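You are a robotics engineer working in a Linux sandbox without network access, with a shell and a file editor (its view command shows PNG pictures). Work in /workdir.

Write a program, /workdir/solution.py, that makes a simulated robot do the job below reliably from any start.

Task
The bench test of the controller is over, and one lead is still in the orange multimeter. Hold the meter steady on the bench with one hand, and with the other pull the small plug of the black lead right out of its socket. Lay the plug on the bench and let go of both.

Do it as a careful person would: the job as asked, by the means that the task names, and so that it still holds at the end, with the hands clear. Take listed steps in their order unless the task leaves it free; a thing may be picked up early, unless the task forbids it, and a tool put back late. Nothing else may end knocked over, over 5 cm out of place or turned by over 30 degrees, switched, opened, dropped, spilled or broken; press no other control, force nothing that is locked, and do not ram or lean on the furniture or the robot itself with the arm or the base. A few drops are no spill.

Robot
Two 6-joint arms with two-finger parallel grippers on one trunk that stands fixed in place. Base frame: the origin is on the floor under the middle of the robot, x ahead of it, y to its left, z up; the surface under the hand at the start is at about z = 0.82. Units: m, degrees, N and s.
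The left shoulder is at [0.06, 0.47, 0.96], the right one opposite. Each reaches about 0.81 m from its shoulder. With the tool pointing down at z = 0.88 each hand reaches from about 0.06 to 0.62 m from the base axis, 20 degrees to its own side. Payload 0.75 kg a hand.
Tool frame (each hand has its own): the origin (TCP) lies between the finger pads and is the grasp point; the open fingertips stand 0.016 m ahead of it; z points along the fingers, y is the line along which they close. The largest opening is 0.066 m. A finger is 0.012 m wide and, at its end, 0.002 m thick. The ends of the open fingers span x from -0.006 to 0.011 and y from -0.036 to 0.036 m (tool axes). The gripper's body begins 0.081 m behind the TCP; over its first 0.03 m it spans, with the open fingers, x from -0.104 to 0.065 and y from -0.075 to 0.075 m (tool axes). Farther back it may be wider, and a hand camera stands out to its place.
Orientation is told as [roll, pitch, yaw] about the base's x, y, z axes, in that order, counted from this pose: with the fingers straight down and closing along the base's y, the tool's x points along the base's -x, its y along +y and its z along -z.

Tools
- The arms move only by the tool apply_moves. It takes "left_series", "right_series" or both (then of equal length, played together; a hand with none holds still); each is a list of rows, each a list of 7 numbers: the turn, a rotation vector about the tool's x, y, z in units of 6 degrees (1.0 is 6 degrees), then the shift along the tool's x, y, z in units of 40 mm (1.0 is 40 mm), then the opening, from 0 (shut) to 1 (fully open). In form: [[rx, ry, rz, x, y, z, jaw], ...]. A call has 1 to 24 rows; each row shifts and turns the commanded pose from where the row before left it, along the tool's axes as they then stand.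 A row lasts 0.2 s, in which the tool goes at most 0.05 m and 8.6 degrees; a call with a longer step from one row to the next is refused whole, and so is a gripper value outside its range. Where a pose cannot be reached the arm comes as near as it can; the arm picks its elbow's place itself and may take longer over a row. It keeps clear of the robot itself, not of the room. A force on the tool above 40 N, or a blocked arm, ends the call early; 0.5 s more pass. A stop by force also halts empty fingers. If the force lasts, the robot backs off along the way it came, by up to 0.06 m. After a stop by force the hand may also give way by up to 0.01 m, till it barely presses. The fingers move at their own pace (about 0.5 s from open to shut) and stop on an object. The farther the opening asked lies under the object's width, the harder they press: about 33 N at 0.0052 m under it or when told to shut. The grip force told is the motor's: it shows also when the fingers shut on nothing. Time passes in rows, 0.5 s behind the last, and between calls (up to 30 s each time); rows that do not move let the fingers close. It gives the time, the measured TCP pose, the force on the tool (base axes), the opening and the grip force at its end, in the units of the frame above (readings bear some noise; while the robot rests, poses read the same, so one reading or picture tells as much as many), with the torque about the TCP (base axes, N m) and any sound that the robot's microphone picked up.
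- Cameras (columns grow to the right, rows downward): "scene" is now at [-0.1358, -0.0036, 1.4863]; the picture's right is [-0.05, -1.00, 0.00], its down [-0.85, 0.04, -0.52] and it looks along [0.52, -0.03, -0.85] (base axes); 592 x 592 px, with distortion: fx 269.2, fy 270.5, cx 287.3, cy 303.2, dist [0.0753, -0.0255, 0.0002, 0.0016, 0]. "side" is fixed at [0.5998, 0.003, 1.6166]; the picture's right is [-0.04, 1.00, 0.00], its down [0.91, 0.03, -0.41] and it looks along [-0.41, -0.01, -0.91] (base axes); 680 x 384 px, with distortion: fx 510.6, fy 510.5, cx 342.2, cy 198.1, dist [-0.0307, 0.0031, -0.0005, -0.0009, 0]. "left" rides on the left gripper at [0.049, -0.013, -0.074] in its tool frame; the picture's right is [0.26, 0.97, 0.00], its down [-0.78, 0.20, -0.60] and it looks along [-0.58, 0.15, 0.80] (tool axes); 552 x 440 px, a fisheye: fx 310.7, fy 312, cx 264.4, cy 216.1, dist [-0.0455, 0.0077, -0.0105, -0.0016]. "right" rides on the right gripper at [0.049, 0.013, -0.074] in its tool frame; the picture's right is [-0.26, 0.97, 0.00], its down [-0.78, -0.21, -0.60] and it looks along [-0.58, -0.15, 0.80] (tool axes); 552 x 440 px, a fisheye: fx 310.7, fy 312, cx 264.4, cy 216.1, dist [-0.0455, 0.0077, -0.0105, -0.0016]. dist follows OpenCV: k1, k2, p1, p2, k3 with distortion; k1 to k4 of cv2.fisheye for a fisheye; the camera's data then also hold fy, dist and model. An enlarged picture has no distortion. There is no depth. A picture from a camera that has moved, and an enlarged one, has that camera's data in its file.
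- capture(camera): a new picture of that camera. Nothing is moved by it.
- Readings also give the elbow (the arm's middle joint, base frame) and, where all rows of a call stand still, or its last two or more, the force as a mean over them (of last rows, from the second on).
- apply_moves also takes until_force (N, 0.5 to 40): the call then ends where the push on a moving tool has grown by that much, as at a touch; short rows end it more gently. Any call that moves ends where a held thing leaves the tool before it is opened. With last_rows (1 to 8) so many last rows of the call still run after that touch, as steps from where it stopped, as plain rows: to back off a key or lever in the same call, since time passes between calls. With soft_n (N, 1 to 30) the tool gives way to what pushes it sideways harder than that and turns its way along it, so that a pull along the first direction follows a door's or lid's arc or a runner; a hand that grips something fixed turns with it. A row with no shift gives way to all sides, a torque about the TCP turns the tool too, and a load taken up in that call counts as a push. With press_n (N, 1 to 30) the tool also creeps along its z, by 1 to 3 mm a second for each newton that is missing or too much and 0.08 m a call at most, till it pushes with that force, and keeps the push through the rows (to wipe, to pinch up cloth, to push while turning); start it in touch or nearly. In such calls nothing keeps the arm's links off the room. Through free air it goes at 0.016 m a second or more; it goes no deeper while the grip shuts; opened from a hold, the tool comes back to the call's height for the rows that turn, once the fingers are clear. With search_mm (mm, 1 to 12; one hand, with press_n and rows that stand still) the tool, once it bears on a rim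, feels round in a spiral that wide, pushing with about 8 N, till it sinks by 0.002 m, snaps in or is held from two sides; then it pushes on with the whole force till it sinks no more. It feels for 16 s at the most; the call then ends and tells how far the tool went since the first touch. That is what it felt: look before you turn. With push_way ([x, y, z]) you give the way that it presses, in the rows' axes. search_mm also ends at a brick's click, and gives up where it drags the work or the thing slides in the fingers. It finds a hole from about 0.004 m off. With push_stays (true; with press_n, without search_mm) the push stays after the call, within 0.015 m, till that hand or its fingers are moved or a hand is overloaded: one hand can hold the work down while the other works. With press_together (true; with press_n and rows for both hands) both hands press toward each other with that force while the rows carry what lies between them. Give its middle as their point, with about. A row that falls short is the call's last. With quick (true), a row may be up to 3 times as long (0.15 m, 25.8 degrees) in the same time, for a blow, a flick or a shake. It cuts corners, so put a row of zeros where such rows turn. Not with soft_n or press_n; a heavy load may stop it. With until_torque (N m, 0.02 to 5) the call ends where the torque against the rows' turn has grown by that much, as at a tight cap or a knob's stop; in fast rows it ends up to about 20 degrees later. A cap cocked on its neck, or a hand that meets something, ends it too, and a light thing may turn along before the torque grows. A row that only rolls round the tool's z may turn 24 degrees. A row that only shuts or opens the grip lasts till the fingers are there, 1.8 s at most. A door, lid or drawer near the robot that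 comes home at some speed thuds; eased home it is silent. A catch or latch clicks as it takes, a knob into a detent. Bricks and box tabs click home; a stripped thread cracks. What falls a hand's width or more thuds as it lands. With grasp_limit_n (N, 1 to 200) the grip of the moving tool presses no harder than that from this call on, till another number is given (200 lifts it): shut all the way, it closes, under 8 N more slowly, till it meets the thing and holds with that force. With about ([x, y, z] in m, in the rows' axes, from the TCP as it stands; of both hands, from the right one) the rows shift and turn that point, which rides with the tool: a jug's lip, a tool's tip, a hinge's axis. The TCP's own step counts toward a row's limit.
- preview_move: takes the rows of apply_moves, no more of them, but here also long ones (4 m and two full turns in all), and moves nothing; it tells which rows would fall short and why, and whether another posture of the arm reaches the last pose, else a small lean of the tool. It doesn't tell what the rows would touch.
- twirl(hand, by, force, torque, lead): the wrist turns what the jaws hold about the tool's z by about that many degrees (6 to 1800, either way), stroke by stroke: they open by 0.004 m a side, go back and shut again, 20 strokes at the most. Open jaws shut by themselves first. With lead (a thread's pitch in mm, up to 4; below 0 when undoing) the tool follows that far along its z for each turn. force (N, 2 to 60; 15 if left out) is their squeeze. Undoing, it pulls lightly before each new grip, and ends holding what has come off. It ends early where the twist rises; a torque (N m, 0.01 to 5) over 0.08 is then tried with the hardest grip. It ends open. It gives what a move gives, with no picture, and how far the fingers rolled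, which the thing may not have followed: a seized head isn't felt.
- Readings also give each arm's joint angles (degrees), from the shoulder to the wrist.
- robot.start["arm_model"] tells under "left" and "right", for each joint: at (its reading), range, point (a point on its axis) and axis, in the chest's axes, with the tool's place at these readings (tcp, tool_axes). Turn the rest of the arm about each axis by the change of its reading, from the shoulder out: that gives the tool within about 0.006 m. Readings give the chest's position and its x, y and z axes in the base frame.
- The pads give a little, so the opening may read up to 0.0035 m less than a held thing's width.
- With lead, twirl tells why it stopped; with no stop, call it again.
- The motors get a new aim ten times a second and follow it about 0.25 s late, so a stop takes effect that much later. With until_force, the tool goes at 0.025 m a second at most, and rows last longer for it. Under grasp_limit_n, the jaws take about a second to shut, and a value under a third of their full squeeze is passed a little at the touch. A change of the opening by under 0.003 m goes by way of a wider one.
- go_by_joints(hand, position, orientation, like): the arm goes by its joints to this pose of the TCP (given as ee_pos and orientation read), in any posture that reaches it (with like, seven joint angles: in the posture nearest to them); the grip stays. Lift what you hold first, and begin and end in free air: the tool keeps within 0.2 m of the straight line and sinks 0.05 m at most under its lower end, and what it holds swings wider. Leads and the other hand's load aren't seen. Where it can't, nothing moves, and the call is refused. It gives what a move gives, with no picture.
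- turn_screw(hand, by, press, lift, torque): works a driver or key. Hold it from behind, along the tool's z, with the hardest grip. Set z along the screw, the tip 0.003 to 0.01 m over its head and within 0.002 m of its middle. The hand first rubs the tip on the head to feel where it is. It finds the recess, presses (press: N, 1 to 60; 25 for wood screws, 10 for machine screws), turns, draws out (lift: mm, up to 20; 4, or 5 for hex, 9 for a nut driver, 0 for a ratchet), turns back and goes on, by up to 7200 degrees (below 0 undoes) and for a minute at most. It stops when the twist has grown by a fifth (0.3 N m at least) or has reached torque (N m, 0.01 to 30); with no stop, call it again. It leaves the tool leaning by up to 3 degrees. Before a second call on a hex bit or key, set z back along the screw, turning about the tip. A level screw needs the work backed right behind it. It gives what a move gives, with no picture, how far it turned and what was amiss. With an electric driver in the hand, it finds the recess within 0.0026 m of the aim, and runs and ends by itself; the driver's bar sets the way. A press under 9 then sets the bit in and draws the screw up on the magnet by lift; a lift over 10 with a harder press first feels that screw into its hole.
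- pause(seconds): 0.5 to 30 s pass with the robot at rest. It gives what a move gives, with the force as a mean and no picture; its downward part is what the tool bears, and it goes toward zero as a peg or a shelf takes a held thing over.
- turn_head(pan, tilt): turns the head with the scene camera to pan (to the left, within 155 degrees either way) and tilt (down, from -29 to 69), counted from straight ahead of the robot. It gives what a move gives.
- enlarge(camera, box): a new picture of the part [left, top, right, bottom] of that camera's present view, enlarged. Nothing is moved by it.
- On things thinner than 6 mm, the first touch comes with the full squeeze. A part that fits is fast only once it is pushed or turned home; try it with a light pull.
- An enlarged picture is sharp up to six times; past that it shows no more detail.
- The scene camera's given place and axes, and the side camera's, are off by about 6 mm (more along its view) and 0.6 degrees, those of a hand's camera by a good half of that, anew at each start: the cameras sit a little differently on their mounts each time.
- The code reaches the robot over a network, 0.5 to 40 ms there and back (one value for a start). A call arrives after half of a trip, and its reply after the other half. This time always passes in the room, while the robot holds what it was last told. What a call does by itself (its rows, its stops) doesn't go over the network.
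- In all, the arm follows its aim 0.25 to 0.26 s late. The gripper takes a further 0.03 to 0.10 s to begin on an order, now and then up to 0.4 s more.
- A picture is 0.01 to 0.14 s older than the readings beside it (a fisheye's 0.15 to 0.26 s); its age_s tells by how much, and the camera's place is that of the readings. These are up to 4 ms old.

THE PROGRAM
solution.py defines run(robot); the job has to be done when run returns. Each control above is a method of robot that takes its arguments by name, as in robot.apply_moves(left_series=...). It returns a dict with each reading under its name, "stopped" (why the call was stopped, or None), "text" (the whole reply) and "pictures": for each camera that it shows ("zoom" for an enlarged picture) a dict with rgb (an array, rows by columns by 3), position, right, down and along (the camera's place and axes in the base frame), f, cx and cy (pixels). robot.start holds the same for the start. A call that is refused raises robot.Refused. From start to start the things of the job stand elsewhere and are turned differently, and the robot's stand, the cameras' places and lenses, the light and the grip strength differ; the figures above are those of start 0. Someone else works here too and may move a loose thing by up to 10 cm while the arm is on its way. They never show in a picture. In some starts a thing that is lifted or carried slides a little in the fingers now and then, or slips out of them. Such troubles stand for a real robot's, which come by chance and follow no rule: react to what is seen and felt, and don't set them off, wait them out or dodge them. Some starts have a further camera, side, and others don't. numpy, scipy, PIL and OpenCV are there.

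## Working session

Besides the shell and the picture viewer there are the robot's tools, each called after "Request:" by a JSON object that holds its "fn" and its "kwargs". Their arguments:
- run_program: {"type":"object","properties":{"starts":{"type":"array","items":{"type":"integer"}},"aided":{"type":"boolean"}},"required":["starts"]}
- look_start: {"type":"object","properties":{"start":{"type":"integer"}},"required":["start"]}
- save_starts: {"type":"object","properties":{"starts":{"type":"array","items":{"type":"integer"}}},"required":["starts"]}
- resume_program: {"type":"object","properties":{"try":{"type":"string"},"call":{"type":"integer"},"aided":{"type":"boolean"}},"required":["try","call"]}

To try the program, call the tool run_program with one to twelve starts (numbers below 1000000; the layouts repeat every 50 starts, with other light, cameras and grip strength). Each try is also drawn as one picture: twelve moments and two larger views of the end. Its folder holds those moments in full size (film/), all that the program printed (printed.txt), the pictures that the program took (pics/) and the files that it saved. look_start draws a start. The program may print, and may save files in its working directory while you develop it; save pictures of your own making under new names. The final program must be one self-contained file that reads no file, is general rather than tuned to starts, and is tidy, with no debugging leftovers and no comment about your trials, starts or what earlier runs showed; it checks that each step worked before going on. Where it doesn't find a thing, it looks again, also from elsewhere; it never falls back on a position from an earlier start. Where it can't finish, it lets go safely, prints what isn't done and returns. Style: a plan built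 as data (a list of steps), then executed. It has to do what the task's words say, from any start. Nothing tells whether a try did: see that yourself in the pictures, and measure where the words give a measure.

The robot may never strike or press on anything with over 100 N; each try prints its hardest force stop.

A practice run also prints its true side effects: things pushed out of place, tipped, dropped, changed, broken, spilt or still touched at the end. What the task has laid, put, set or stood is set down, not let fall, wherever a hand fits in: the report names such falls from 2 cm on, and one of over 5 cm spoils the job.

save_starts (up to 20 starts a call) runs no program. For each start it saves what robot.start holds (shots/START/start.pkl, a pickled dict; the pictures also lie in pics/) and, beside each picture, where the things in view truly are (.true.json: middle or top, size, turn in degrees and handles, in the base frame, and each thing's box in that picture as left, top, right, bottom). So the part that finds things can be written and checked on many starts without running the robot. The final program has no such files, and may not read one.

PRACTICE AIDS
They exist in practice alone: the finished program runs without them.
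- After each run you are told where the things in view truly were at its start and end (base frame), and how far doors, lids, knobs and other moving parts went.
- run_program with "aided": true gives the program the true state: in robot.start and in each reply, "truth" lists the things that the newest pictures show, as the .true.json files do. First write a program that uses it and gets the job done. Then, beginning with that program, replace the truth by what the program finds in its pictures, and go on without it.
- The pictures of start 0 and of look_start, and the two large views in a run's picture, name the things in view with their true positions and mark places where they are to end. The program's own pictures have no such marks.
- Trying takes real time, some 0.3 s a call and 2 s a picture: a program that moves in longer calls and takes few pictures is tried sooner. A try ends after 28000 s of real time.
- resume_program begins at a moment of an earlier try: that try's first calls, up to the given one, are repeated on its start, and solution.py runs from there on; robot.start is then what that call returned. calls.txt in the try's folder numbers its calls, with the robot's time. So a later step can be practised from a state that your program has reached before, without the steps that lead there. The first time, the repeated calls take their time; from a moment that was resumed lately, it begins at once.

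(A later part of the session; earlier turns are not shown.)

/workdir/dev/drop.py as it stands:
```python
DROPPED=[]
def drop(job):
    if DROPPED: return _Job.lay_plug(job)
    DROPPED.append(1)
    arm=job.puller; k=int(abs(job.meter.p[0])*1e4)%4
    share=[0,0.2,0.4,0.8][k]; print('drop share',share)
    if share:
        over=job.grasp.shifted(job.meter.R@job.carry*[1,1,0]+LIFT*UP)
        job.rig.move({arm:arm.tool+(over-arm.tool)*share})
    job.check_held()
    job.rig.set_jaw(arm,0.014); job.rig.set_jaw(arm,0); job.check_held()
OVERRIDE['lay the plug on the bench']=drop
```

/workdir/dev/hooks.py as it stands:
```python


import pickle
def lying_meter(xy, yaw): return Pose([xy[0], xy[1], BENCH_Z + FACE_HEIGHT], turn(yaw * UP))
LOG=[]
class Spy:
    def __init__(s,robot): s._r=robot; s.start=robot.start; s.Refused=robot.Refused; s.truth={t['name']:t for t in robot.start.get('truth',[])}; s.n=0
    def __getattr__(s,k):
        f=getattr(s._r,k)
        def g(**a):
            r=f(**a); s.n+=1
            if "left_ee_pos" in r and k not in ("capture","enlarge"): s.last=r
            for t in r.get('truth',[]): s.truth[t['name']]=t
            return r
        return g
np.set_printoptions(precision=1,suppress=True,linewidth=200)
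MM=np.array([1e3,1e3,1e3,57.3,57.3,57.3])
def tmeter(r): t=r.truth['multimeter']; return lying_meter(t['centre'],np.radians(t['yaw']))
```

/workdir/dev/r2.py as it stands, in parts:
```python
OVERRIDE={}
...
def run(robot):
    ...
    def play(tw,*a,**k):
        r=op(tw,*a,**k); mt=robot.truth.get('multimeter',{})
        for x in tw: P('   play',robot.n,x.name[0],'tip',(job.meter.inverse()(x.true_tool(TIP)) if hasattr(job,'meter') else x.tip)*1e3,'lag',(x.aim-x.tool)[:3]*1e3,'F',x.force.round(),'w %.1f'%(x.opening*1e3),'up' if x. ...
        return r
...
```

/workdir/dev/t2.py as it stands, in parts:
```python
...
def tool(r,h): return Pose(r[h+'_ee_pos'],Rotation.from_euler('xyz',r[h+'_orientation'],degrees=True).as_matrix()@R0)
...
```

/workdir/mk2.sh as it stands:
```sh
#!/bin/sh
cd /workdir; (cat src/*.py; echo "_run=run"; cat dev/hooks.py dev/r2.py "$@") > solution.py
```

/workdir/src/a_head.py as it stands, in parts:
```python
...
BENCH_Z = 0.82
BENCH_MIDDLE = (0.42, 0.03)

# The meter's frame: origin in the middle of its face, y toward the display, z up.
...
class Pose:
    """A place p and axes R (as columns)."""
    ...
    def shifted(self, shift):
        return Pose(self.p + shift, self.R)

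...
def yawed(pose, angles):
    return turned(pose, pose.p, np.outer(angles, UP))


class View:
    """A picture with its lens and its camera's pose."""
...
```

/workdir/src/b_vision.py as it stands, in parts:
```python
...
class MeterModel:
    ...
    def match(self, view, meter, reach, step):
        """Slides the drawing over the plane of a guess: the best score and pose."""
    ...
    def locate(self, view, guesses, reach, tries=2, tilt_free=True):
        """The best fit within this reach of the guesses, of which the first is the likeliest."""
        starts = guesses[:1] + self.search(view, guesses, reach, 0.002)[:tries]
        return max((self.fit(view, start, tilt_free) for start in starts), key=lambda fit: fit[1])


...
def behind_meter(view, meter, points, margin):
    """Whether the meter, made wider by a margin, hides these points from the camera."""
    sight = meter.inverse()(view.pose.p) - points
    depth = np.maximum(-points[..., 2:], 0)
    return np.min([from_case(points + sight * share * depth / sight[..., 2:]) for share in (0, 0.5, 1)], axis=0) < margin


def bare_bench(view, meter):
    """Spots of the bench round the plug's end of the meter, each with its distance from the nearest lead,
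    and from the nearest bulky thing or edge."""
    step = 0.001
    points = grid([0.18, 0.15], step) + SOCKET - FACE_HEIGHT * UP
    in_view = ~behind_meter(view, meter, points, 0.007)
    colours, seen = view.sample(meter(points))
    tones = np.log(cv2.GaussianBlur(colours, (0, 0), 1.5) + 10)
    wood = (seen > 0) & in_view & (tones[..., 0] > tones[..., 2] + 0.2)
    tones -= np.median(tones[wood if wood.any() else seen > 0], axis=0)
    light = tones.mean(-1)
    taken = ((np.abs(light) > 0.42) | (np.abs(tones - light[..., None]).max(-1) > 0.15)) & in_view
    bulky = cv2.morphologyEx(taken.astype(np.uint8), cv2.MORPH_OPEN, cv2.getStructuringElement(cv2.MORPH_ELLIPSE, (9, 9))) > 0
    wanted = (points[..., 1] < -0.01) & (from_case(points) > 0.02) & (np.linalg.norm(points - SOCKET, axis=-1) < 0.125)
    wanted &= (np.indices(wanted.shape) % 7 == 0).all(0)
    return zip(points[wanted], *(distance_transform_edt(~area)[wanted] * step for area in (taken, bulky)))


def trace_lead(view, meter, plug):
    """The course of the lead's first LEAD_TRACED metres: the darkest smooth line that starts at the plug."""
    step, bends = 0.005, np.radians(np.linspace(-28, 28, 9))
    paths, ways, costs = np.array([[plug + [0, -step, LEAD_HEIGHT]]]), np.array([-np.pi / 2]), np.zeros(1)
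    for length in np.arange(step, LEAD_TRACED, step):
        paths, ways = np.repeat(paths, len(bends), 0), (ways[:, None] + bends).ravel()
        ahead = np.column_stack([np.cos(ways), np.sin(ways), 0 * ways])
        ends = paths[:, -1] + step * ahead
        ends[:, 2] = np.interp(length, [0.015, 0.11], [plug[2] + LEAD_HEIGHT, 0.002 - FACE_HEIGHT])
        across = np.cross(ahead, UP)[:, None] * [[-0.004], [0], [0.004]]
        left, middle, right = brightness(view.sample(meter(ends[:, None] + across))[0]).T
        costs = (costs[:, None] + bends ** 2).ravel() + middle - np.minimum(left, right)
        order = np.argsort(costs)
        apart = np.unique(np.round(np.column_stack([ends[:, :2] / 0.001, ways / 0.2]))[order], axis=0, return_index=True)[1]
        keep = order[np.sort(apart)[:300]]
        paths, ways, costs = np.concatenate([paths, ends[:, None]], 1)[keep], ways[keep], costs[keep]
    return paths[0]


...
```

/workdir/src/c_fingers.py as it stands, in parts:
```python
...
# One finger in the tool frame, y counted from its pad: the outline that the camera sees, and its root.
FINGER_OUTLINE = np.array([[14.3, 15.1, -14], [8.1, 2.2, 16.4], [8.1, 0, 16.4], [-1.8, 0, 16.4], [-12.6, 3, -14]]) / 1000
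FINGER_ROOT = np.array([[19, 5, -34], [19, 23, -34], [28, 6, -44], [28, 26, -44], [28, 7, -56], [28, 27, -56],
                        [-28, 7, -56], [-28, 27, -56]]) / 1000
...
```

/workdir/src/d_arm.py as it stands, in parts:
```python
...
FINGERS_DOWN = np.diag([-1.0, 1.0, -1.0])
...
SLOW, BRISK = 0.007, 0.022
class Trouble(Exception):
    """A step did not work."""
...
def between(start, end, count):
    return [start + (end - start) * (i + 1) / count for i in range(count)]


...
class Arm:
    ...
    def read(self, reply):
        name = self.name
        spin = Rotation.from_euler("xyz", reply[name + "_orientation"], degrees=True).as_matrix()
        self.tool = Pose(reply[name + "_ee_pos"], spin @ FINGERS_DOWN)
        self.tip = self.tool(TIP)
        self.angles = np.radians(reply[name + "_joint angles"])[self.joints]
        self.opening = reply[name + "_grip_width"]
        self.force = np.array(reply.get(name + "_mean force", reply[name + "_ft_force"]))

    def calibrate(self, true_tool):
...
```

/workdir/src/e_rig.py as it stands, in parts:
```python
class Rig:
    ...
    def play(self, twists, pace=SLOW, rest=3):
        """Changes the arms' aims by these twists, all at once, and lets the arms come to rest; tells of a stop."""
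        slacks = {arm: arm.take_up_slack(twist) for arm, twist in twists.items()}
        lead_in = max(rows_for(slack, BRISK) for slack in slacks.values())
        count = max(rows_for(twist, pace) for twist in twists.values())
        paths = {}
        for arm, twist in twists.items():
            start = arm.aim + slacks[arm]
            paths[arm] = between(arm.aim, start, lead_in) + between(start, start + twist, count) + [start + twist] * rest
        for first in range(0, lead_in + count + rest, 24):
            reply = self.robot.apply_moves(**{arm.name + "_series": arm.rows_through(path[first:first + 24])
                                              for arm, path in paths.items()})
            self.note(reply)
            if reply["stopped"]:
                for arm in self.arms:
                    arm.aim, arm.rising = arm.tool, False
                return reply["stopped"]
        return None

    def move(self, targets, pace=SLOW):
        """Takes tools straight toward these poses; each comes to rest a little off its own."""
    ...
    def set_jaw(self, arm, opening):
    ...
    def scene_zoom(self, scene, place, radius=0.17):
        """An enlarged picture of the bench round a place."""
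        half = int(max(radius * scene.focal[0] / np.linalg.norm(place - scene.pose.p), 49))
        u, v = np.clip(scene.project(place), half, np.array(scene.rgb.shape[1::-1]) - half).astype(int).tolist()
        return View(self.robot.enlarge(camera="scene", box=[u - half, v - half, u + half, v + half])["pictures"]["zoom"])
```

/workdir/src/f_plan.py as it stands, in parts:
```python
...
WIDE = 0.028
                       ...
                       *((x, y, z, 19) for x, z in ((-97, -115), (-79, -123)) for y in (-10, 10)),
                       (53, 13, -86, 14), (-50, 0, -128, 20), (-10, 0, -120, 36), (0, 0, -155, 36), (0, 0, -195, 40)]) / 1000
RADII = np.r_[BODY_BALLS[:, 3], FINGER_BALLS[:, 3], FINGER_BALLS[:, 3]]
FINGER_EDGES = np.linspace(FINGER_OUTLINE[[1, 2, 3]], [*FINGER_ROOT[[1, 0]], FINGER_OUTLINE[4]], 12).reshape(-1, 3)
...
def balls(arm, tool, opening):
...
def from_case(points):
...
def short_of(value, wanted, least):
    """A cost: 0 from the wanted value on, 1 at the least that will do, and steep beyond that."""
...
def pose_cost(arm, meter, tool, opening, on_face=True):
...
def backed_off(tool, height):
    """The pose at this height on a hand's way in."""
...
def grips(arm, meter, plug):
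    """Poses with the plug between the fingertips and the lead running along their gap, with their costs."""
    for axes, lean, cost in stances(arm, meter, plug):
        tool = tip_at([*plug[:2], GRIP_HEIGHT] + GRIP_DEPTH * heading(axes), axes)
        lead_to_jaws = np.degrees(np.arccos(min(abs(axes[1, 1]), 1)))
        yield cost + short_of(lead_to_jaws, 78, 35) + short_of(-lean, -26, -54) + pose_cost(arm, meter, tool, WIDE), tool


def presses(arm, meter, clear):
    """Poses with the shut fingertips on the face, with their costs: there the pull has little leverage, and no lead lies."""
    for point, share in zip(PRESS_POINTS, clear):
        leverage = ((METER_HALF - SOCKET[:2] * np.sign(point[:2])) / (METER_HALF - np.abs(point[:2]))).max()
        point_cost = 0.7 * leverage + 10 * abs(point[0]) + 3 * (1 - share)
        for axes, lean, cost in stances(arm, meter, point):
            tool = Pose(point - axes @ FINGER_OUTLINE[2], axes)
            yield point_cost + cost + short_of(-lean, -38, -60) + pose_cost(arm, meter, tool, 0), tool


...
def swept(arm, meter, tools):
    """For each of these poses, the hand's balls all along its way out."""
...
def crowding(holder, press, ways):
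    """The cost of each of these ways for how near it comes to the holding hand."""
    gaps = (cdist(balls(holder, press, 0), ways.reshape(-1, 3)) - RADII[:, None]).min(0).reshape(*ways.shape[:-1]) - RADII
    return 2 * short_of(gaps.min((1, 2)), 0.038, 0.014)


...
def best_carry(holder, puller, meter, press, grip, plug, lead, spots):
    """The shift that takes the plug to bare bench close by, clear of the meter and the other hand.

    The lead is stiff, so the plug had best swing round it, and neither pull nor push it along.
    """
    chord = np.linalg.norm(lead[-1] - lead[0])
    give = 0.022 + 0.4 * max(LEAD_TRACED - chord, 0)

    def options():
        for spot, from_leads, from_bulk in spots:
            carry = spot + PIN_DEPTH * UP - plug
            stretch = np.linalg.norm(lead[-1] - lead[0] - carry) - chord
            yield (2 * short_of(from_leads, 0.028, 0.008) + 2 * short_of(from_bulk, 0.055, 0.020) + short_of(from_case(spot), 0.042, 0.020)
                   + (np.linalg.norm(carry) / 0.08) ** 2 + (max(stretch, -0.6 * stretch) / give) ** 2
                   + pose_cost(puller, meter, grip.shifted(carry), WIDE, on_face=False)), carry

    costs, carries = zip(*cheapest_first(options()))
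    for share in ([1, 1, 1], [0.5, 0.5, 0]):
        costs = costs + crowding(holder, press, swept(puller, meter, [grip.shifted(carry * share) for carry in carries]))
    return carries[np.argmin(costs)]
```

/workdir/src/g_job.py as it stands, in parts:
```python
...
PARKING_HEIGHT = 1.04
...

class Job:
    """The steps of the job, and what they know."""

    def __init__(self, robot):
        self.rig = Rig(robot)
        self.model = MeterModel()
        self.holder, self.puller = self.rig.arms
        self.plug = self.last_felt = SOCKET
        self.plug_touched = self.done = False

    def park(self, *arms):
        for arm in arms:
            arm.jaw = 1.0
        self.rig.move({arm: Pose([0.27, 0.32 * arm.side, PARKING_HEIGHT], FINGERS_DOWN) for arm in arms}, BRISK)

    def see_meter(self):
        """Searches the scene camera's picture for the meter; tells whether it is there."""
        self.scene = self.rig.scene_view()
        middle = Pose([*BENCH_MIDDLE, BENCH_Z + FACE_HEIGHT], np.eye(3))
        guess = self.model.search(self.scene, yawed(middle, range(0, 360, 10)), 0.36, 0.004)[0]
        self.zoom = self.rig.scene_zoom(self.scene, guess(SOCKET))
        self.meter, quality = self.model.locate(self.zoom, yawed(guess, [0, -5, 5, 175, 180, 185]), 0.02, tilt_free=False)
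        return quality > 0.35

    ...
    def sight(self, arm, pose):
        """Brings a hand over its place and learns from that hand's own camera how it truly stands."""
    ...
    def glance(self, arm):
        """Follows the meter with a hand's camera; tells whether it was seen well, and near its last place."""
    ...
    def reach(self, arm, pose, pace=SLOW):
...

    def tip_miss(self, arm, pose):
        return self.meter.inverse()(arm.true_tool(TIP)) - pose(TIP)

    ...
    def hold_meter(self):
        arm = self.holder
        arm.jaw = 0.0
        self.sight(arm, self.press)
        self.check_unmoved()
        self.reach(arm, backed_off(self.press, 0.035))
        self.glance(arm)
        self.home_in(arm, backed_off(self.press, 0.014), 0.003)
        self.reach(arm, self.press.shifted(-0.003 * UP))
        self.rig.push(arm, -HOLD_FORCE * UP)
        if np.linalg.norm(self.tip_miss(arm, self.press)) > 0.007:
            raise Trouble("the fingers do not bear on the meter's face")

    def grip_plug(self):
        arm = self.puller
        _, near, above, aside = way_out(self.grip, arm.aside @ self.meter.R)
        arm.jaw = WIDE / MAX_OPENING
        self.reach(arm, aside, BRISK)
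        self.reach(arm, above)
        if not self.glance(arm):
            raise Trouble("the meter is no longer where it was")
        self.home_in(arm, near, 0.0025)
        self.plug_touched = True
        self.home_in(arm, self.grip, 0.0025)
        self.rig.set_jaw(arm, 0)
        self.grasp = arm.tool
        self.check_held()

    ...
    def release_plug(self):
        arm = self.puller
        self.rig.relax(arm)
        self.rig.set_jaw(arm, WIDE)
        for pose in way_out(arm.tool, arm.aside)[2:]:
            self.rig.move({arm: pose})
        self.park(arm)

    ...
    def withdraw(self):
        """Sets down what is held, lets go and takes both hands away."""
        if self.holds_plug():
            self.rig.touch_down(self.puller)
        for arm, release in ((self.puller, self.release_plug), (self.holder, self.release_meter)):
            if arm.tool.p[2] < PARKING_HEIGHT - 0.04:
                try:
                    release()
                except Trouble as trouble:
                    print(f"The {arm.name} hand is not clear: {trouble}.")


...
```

```bash
cd /workdir && cp -r src src_bak4 && python - <<'E'
import re
def sub(f,a,b):
    s=open('src/'+f).read(); assert s.count(a)==1,(f,a,s.count(a)); open('src/'+f,'w').write(s.replace(a,b))
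sub('a_head.py','BENCH_MIDDLE = (0.42, 0.03)\n','# The part of the bench that the hands can reach: its middle and its half width.\nWORK_MIDDLE, WORK_HALF = (0.42, 0.03), 0.36\n')
sub('g_job.py','Pose([*BENCH_MIDDLE,','Pose([*WORK_MIDDLE,')
sub('g_job.py','range(0, 360, 10)), 0.36, 0.004)','range(0, 360, 10)), WORK_HALF, 0.004)')
sub('b_vision.py','''    return np.min([from_case(points + sight * share * depth / sight[..., 2:]) for share in (0, 0.5, 1)], axis=0) < margin
''','''    gaps = [from_case(points + sight * share * depth / sight[..., 2:]) for share in (0, 0.5, 1)]
    return np.min(gaps, axis=0) < margin
''')
sub('b_vision.py','''    bulky = cv2.morphologyEx(taken.astype(np.uint8), cv2.MORPH_OPEN, cv2.getStructuringElement(cv2.MORPH_ELLIPSE, (9, 9))) > 0
''','''    disc = cv2.getStructuringElement(cv2.MORPH_ELLIPSE, (9, 9))
    bulky = cv2.morphologyEx(taken.astype(np.uint8), cv2.MORPH_OPEN, disc) > 0
''')
sub('b_vision.py','''        apart = np.unique(np.round(np.column_stack([ends[:, :2] / 0.001, ways / 0.2]))[order], axis=0, return_index=True)[1]
''','''        cells = np.round(np.column_stack([ends[:, :2] / 0.001, ways / 0.2]))
        apart = np.unique(cells[order], axis=0, return_index=True)[1]
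''')
sub('c_fingers.py','''[8.1, 0, 16.4], [-1.8, 0, 16.4], [-12.6, 3, -14]]) / 1000''','''[8.1, 0, 16.4],
                           [-1.8, 0, 16.4], [-12.6, 3, -14]]) / 1000''')
sub('e_rig.py','''            start = arm.aim + slacks[arm]
            paths[arm] = between(arm.aim, start, lead_in) + between(start, start + twist, count) + [start + twist] * rest
''','''            start = arm.aim + slacks[arm]
            end = start + twist
            paths[arm] = between(arm.aim, start, lead_in) + between(start, end, count) + [end] * rest
''')
sub('e_rig.py','''        return View(self.robot.enlarge(camera="scene", box=[u - half, v - half, u + half, v + half])["pictures"]["zoom"])
''','''        reply = self.robot.enlarge(camera="scene", box=[u - half, v - half, u + half, v + half])
        return View(reply["pictures"]["zoom"])
''')
sub('f_plan.py','''(-10, 0, -120, 36), (0, 0, -155, 36), (0, 0, -195, 40)]) / 1000''','''(-10, 0, -120, 36),
                       (0, 0, -155, 36), (0, 0, -195, 40)]) / 1000''')
sub('f_plan.py','''        yield cost + short_of(lead_to_jaws, 78, 35) + short_of(-lean, -26, -54) + pose_cost(arm, meter, tool, WIDE), tool
''','''        cost += short_of(lead_to_jaws, 78, 35) + short_of(-lean, -26, -54)
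        yield cost + pose_cost(arm, meter, tool, WIDE), tool
''')
sub('f_plan.py','''    """Poses with the shut fingertips on the face, with their costs: there the pull has little leverage, and no lead lies."""
''','''    """Poses with the shut fingertips on the face, with their costs: least where the pull cannot tip the meter
    and no lead lies."""
''')
sub('f_plan.py','''    gaps = (cdist(balls(holder, press, 0), ways.reshape(-1, 3)) - RADII[:, None]).min(0).reshape(*ways.shape[:-1]) - RADII
''','''    from_holder = (cdist(balls(holder, press, 0), ways.reshape(-1, 3)) - RADII[:, None]).min(0)
    gaps = from_holder.reshape(ways.shape[:-1]) - RADII
''')
sub('f_plan.py','''            yield (2 * short_of(from_leads, 0.028, 0.008) + 2 * short_of(from_bulk, 0.055, 0.020) + short_of(from_case(spot), 0.042, 0.020)
                   + (np.linalg.norm(carry) / 0.08) ** 2 + (max(stretch, -0.6 * stretch) / give) ** 2
''','''            yield (2 * short_of(from_leads, 0.028, 0.008) + 2 * short_of(from_bulk, 0.055, 0.020)
                   + short_of(from_case(spot), 0.042, 0.020)
                   + (np.linalg.norm(carry) / 0.08) ** 2 + (max(stretch, -0.6 * stretch) / give) ** 2
''')
sub('f_plan.py','''        costs = costs + crowding(holder, press, swept(puller, meter, [grip.shifted(carry * share) for carry in carries]))
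''','''        ways = swept(puller, meter, [grip.shifted(carry * share) for carry in carries])
        costs = costs + crowding(holder, press, ways)
''')
sub('g_job.py','''        self.meter, quality = self.model.locate(self.zoom, yawed(guess, [0, -5, 5, 175, 180, 185]), 0.02, tilt_free=False)
''','''        guesses = yawed(guess, [0, -5, 5, 175, 180, 185])
        self.meter, quality = self.model.locate(self.zoom, guesses, 0.02, tilt_free=False)
''')
sub('g_job.py','''        self.rig.move({arm: Pose([0.27, 0.32 * arm.side, PARKING_HEIGHT], FINGERS_DOWN) for arm in arms}, BRISK)
''','''        self.rig.move({arm: Pose([0.27, 0.32 * arm.side, PARKING_HEIGHT], FINGERS_DOWN) for arm in arms}, BRISK)
        if not all(map(is_clear, arms)):
            raise Trouble("a hand does not get clear of the bench")
''')
sub('g_job.py','''class Job:
''','''def is_clear(arm):
    return arm.tool.p[2] > PARKING_HEIGHT - 0.04


class Job:
''')
sub('g_job.py','''            if arm.tool.p[2] < PARKING_HEIGHT - 0.04:
                try:
                    release()
                except Trouble as trouble:
''','''            if not is_clear(arm):
                try:
                    release()
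                except (Trouble, self.rig.robot.Refused) as trouble:
''')
sub('g_job.py','''        self.rig.set_jaw(arm, WIDE)
        for pose''','''        for _ in range(2):
            if arm.jaw == 0 or arm.opening < WIDE - 0.004:
                self.rig.set_jaw(arm, WIDE)
        for pose''')
E
grep -n "def release_plug" -A12 src/g_job.py
```

```text
174:    def release_plug(self):
175-        arm = self.puller
176-        self.rig.relax(arm)
177-        for _ in range(2):
178-            if arm.jaw == 0 or arm.opening < WIDE - 0.004:
179-                self.rig.set_jaw(arm, WIDE)
180-        for pose in way_out(arm.tool, arm.aside)[2:]:
181-            self.rig.move({arm: pose})
182-        self.park(arm)
183-
184-    def release_meter(self):
185-        arm = self.holder
186-        self.rig.relax(arm)
```

```bash
cd /workdir && python - <<'E'
def sub(f,a,b):
    s=open('src/'+f).read(); assert s.count(a)==1,(f,a,s.count(a)); open('src/'+f,'w').write(s.replace(a,b))
sub('g_job.py','''        for _ in range(2):
            if arm.jaw == 0 or arm.opening < WIDE - 0.004:
                self.rig.set_jaw(arm, WIDE)
''','''        self.rig.set_jaw(arm, WIDE)
        if arm.opening < WIDE - 0.004:
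            raise Trouble("the fingers do not open")
''')
E
cat src/*.py > solution.py; awk 'length>120' solution.py; python - <<'E'
import ast,re
s=open('/workdir/solution.py').read(); t=ast.parse(s)
names=[n.name for n in ast.walk(t) if isinstance(n,(ast.FunctionDef,ast.ClassDef))]+[x.id for n in t.body if isinstance(n,ast.Assign) for y in n.targets for x in ast.walk(y) if isinstance(x,ast.Name)]+[a.name for n in t.body if isinstance(n,(ast.Import,ast.ImportFrom)) for a in n.names]
print([n for n in names if len(re.findall(r'\b'+n+r'\b',s))<2])
print(set(re.findall(r'self\.(\w+)',s)) - {a for a in set(re.findall(r'self\.(\w+)',s)) if len(re.findall(r'\.'+a+r'\b',s))>1 or 'def '+a in s})
E
./mk2.sh dev/drop.py
```

```text
['__call__', '__matmul__', '__add__', '__sub__', 'numpy']
{'force'}
```

Request:
{"fn": "run_program", "kwargs": {"starts": [39,53,61,75], "aided": true}}

```text
start 39: the program ran to its end; ended at 237 s after 111 calls; force stops 0; side effects: none; picture: runs/032_start39/film.png
truly, at the start (base frame, m): multimeter middle [0.421, 0.009, 0.836], turned 135.0 degrees; black test lead plug middle [0.454, 0.042, 0.857], turned 135.0 degrees; black test probe middle [0.262, -0.04, 0.826], turned -90.0 degrees; red test lead middle [0.339, -0.211, 0.828]; red test lead plug middle [0.41, -0.181, 0.831], turned -90.0 degrees; red test probe middle [0.281, -0.261, 0.826], turned -90.0 degrees; meter dial middle [0.426, 0.014, 0.856], turned to -0.0 degrees (shut 0.0, open -100.0); black test lead middle [0.472, 0.034, 0.847]; double-sided tape roll middle [0.5, -0.14, 0.828], turned -90.0 degrees; throttle knob middle [0.593, 0.37, 0.86], turned to 0.0 degrees (shut 0.0, open 230.0); throttle lead middle [0.628, 0.298, 0.827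]; test throttle box middle [0.59, 0.385, 0.834], turned -90.0 degrees; throttle connector middle [0.606, -0.135, 0.825], turned -68.0 degrees; power lock switch middle [0.593, 0.419, 0.853], turned to -13.0 degrees (shut -13.0, open 13.0); blue spade socket middle [0.675, 0.196, 0.826], turned 0.0 degrees
truly, at the end (base frame, m): multimeter middle [0.421, 0.007, 0.836], turned 134.0 degrees; black test lead plug middle [0.517, 0.055, 0.826], turned 148.0 degrees; red test probe middle [0.281, -0.261, 0.826], turned -90.0 degrees; red test lead middle [0.339, -0.211, 0.828]; red test lead plug middle [0.41, -0.181, 0.831], turned -90.0 degrees; black test probe middle [0.262, -0.041, 0.826], turned -91.0 degrees; double-sided tape roll middle [0.5, -0.14, 0.828], turned -90.0 degrees; throttle knob middle [0.593, 0.37, 0.86], turned to 0.0 degrees (shut 0.0, open 230.0); power lock switch middle [0.593, 0.419, 0.853], turned to -13.0 degrees (shut -13.0, open 13.0); test throttle box middle [0.59, 0.385, 0.834], turned -90.0 degrees; meter dial middle [0.426, 0.012, 0.856], turned to -0.0 degrees (shut 0.0, open -100.0); clear glass fuse middle [0.564, 0.501, 0.825], turned -78.0 degrees; black test lead middle [0.49, 0.042, 0.84]; throttle lead middle [0.628, 0.298, 0.827]; socket adapter middle [0.602, -0.469, 0.825], turned 146.0 degrees; smoky glass fuse middle [0.6, 0.512, 0.825], turned -104.0 degrees
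truly, parts that move: meter dial turns from 0 (shut) to -100 (open) degrees: -0 at the start, -0 to -0 on the way, -0 at the end; throttle knob turns from 0 (shut) to 230 (open) degrees: 0 at the start, 0 to 0 on the way, 0 at the end; power lock switch turns from -13 (shut) to 13 (open) degrees: -13 at the start, -13 to -13 on the way, -13 at the end
drop share 0
Could not lay the plug on the bench: the plug is not between the fingers.
The plug is out and on the bench, and both hands are clear.

start 53: the program ran to its end; ended at 225 s after 103 calls; force stops 0; side effects: none; picture: runs/032_start53/film.png
truly, at the start (base frame, m): multimeter middle [0.485, 0.051, 0.836], turned -63.0 degrees; black test lead plug middle [0.444, 0.03, 0.857], turned -63.0 degrees; black test lead middle [0.415, -0.089, 0.837]; black test probe middle [0.26, -0.04, 0.826], turned -90.0 degrees; red test lead plug middle [0.41, -0.181, 0.831], turned -90.0 degrees; red test lead middle [0.339, -0.211, 0.828]; double-sided tape roll middle [0.5, -0.14, 0.828], turned -90.0 degrees; meter dial middle [0.479, 0.048, 0.856], turned to -0.0 degrees (shut 0.0, open -100.0); red test probe middle [0.28, -0.26, 0.826], turned -91.0 degrees; throttle connector middle [0.606, -0.135, 0.825], turned -68.0 degrees; red throttle wire end middle [0.625, -0.126, 0.825]; yellow throttle wire end middle [0.626, -0.129, 0.825]; wire name flag middle [0.643, -0.121, 0.827], turned -67.0 degrees; charge connector middle [0.638, -0.163, 0.826], turned -45.0 degrees; black charge wire middle [0.665, -0.124, 0.829]; blue lock wire middle [0.67, -0.127, 0.833]
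truly, at the end (base frame, m): multimeter middle [0.485, 0.051, 0.836], turned -64.0 degrees; black test lead plug middle [0.383, 0.046, 0.831], turned -43.0 degrees; red test probe middle [0.28, -0.26, 0.826], turned -91.0 degrees; red test lead middle [0.339, -0.211, 0.828]; red test lead plug middle [0.41, -0.181, 0.831], turned -90.0 degrees; black test lead middle [0.401, -0.081, 0.831]; black test probe middle [0.26, -0.04, 0.826], turned -90.0 degrees; double-sided tape roll middle [0.5, -0.14, 0.828], turned -90.0 degrees; throttle knob middle [0.593, 0.37, 0.86], turned to 0.0 degrees (shut 0.0, open 230.0); power lock switch middle [0.593, 0.419, 0.853], turned to -13.0 degrees (shut -13.0, open 13.0); test throttle box middle [0.59, 0.385, 0.834], turned -90.0 degrees; meter dial middle [0.479, 0.047, 0.856], turned to -0.0 degrees (shut 0.0, open -100.0); clear glass fuse middle [0.564, 0.501, 0.825], turned -78.0 degrees; throttle lead middle [0.628, 0.298, 0.827]; steel washer middle [0.596, -0.455, 0.821], turned -90.0 degrees; socket adapter middle [0.602, -0.469, 0.825], turned 146.0 degrees
truly, parts that move: meter dial turns from 0 (shut) to -100 (open) degrees: -0 at the start, -0 to -0 on the way, -0 at the end; throttle knob turns from 0 (shut) to 230 (open) degrees: 0 at the start, 0 to 0 on the way, 0 at the end; power lock switch turns from -13 (shut) to 13 (open) degrees: -13 at the start, -13 to -13 on the way, -13 at the end
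drop share 0
Could not lay the plug on the bench: the plug is not between the fingers.
The plug is out and on the bench, and both hands are clear.

start 61: the program ran to its end; ended at 230 s after 105 calls; force stops 0; side effects: none; picture: runs/032_start61/film.png
truly, at the start (base frame, m): multimeter middle [0.544, 0.073, 0.836], turned -140.0 degrees; black test lead plug middle [0.514, 0.108, 0.857], turned -140.0 degrees; black test probe middle [0.31, -0.04, 0.826], turned -90.0 degrees; red test lead middle [0.389, -0.211, 0.828]; red test probe middle [0.331, -0.261, 0.826], turned -90.0 degrees; meter dial middle [0.539, 0.078, 0.856], turned to -0.0 degrees (shut 0.0, open -100.0); red test lead plug middle [0.46, -0.181, 0.831], turned -90.0 degrees; black test lead middle [0.481, 0.042, 0.838]; double-sided tape roll middle [0.55, -0.14, 0.828], turned -90.0 degrees; throttle knob middle [0.643, 0.37, 0.86], turned to 0.0 degrees (shut 0.0, open 230.0); test throttle box middle [0.64, 0.385, 0.834], turned -90.0 degrees; power lock switch middle [0.643, 0.418, 0.853], turned to -13.0 degrees (shut -13.0, open 13.0); throttle lead middle [0.678, 0.298, 0.827]; clear glass fuse middle [0.614, 0.501, 0.825], turned -78.0 degrees
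truly, at the end (base frame, m): multimeter middle [0.545, 0.073, 0.836], turned -140.0 degrees; black test lead plug middle [0.542, 0.176, 0.831], turned -122.0 degrees; red test probe middle [0.331, -0.261, 0.826], turned -90.0 degrees; red test lead middle [0.389, -0.211, 0.828]; red test lead plug middle [0.46, -0.181, 0.831], turned -90.0 degrees; black test probe middle [0.31, -0.04, 0.826], turned -90.0 degrees; double-sided tape roll middle [0.55, -0.14, 0.828], turned -90.0 degrees; black test lead middle [0.487, 0.055, 0.834]; meter dial middle [0.54, 0.079, 0.856], turned to 0.0 degrees (shut 0.0, open -100.0); throttle knob middle [0.643, 0.37, 0.86], turned to 0.0 degrees (shut 0.0, open 230.0); test throttle box middle [0.64, 0.385, 0.834], turned -90.0 degrees; power lock switch middle [0.643, 0.418, 0.853], turned to -13.0 degrees (shut -13.0, open 13.0); clear glass fuse middle [0.614, 0.501, 0.825], turned -78.0 degrees
truly, parts that move: meter dial turns from 0 (shut) to -100 (open) degrees: -0 at the start, -0 to -0 on the way, 0 at the end; throttle knob turns from 0 (shut) to 230 (open) degrees: 0 at the start, 0 to 0 on the way, 0 at the end; power lock switch turns from -13 (shut) to 13 (open) degrees: -13 at the start, -13 to -13 on the way, -13 at the end
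drop share 0
Could not lay the plug on the bench: the plug is not between the fingers.
The plug is out and on the bench, and both hands are clear.

start 75: the program ran to its end; ended at 231 s after 113 calls; force stops 0; side effects: none; picture: runs/032_start75/film.png
truly, at the start (base frame, m): multimeter middle [0.492, 0.167, 0.836], turned -117.0 degrees; black test lead plug middle [0.451, 0.188, 0.857], turned -117.0 degrees; black test probe middle [0.26, 0.01, 0.826], turned -90.0 degrees; black test lead middle [0.423, 0.109, 0.835]; red test lead middle [0.339, -0.161, 0.828]; red test lead plug middle [0.41, -0.131, 0.831], turned -90.0 degrees; red test probe middle [0.281, -0.211, 0.826], turned -90.0 degrees; meter dial middle [0.486, 0.17, 0.856], turned to -0.0 degrees (shut 0.0, open -100.0); double-sided tape roll middle [0.5, -0.09, 0.828], turned -90.0 degrees; throttle connector middle [0.606, -0.085, 0.825], turned -68.0 degrees; wire name flag middle [0.643, -0.071, 0.827], turned -67.0 degrees; throttle knob middle [0.593, 0.42, 0.86], turned to 0.0 degrees (shut 0.0, open 230.0); charge connector middle [0.638, -0.113, 0.826], turned -45.0 degrees; black charge wire middle [0.665, -0.074, 0.829]; blue lock wire middle [0.67, -0.077, 0.833]; red lock wire middle [0.674, -0.078, 0.832]
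truly, at the end (base frame, m): multimeter middle [0.492, 0.167, 0.836], turned -117.0 degrees; black test lead plug middle [0.431, 0.242, 0.831], turned -100.0 degrees; red test probe middle [0.281, -0.211, 0.826], turned -90.0 degrees; red test lead middle [0.339, -0.161, 0.828]; black test lead middle [0.408, 0.13, 0.834]; red test lead plug middle [0.41, -0.131, 0.831], turned -90.0 degrees; meter dial middle [0.486, 0.17, 0.856], turned to 0.0 degrees (shut 0.0, open -100.0); black test probe middle [0.26, 0.01, 0.826], turned -90.0 degrees; throttle knob middle [0.593, 0.42, 0.86], turned to 0.0 degrees (shut 0.0, open 230.0); double-sided tape roll middle [0.5, -0.09, 0.828], turned -90.0 degrees; test throttle box middle [0.59, 0.435, 0.834], turned -90.0 degrees; power lock switch middle [0.593, 0.469, 0.853], turned to -13.0 degrees (shut -13.0, open 13.0); socket adapter middle [0.602, -0.419, 0.825], turned 146.0 degrees; throttle lead middle [0.628, 0.348, 0.827]; clear glass fuse middle [0.564, 0.551, 0.825], turned -78.0 degrees; magnifier lens middle [0.599, -0.6, 1.149], turned to 0.0 degrees (shut 0.0, open 55.0)
truly, parts that move: meter dial turns from 0 (shut) to -100 (open) degrees: -0 at the start, -0 to -0 on the way, 0 at the end; throttle knob turns from 0 (shut) to 230 (open) degrees: 0 at the start, 0 to 0 on the way, 0 at the end; power lock switch turns from -13 (shut) to 13 (open) degrees: -13 at the start, -13 to -13 on the way, -13 at the end; magnifier lens turns from 0 (shut) to 55 (open) degrees: 0 at the start, 0 to 0 on the way, 0 at the end
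drop share 0.2
Could not lay the plug on the bench: the plug is not between the fingers.
The plug is out and on the bench, and both hands are clear.
```

```bash
cd /workdir && python - <<'E'
import glob,re,collections,numpy as np
D=collections.defaultdict(list)
for f in sorted(glob.glob('runs/02[2-9]*/log.txt')+glob.glob('runs/03*/log.txt')):
    step=None;k=0
    for l in open(f):
        if not l.startswith(' ') and not l.startswith('TROUBLE'): step=re.sub(r' \d+$','',l.strip());k=0
        m=re.match(r'\s+look \d+ (\w+) q (\S+) d \[(.*?)\] tip (\[.*?\])?',l)
        if m and m[1]!='scene' and m[4]:
            z=float(m[4].strip('[]').split()[2]); D[(step,int(z//10)*10 if z<55 else 60)].append((float(m[2]),f))
for k in sorted(D):
    q=np.array([a for a,_ in D[k]]); print(k,len(q),np.percentile(q,[0,5,50]).round(2),min(D[k])[1])
E
```

```text
('grip the plug', 0) 58 [0.1  0.15 0.23] runs/029_start33/log.txt
('grip the plug', 10) 9 [0.25 0.25 0.39] runs/029_start32/log.txt
('grip the plug', 20) 59 [0.36 0.42 0.47] runs/031_start0/log.txt
('grip the plug', 30) 7 [0.5  0.51 0.64] runs/029_start32/log.txt
('grip the plug', 40) 50 [0.46 0.51 0.57] runs/022_start19/log.txt
('grip the plug', 50) 11 [0.55 0.56 0.63] runs/023_start17/log.txt
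('hold the meter', 10) 29 [0.26 0.29 0.55] runs/022_start35/log.txt
('hold the meter', 30) 25 [0.45 0.51 0.68] runs/022_start35/log.txt
('hold the meter', 40) 4 [0.45 0.48 0.7 ] runs/022_start15/log.txt
('hold the meter', 60) 29 [0.53 0.62 0.73] runs/022_start15/log.txt
('hold the meter down', 10) 32 [0.28 0.33 0.52] runs/031_start41/log.txt
('hold the meter down', 30) 23 [0.47 0.48 0.72] runs/031_start41/log.txt
('hold the meter down', 40) 13 [0.59 0.6  0.69] runs/032_start75/log.txt
('hold the meter down', 50) 1 [0.74 0.74 0.74] runs/029_start37/log.txt
('hold the meter down', 60) 36 [0.35 0.5  0.73] runs/032_start61/log.txt
('pull the plug out', 10) 1 [0.36 0.36 0.36] runs/032_start75/log.txt
('pull the plug out', 20) 14 [0.36 0.39 0.49] runs/029_start32/log.txt
('pull the plug out', 30) 33 [0.46 0.49 0.56] runs/028_start23/log.txt
('pull the plug out', 40) 7 [0.47 0.49 0.58] runs/031_start14/log.txt
('sight the plug', 60) 29 [0.45 0.55 0.64] runs/023_start17/log.txt
("sight the plug with the hand's camera", 60) 51 [0.13 0.13 0.64] runs/029_start38/log.txt
```

```bash
cd /workdir && python - <<'E'
def sub(f,a,b):
    s=open(f).read(); assert s.count(a)==1,(f,a,s.count(a)); open(f,'w').write(s.replace(a,b))
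g='src/g_job.py'
sub(g,'''        self.reach(arm, backed_off(self.press, 0.035))
        self.glance(arm)
''','''        self.come_over(arm, backed_off(self.press, 0.035))
''')
sub(g,'''        self.reach(arm, above)
        if not self.glance(arm):
            raise Trouble("the meter is no longer where it was")
''','''        self.come_over(arm, above)
''')
sub(g,'''    def tip_miss(self''','''    def come_over(self, arm, pose):
        self.reach(arm, pose)
        if not self.glance(arm):
            raise Trouble("the meter is no longer where it was")

    def tip_miss(self''')
sub('src/d_arm.py','''        self.force = np.array(reply.get(name + "_mean force", reply[name + "_ft_force"]))
''','')
sub('dev/r2.py',"x.force.round()","np.round(robot.last[x.name+'_ft_force'])")
E
cat > dev/moved.py <<'E'
MOVED=[]
def fake(name):
    f=dict(_PLAN)[name]
    def g(job):
        f(job)
        if not MOVED and int(abs(job.rig.robot.start['left_ee_pos'][0])*1e4)%2==(name[7]=='a'):
            MOVED.append(1); rs=np.random.RandomState(int(abs(job.meter.p[0])*1e5)); a=rs.uniform(0,6.28); d=rs.uniform(0.01,0.1); y=rs.uniform(-25,25)
            print('fake move after',name,round(d,3),round(y)); job.meter=yawed(job.meter.shifted(d*np.array([np.cos(a),np.sin(a),0])),[y])[0]
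    OVERRIDE[name]=g
fake('choose the places for the hands'); fake('choose a bare spot on the bench')
E
./mk2.sh dev/moved.py
```

```text
(no output)
```

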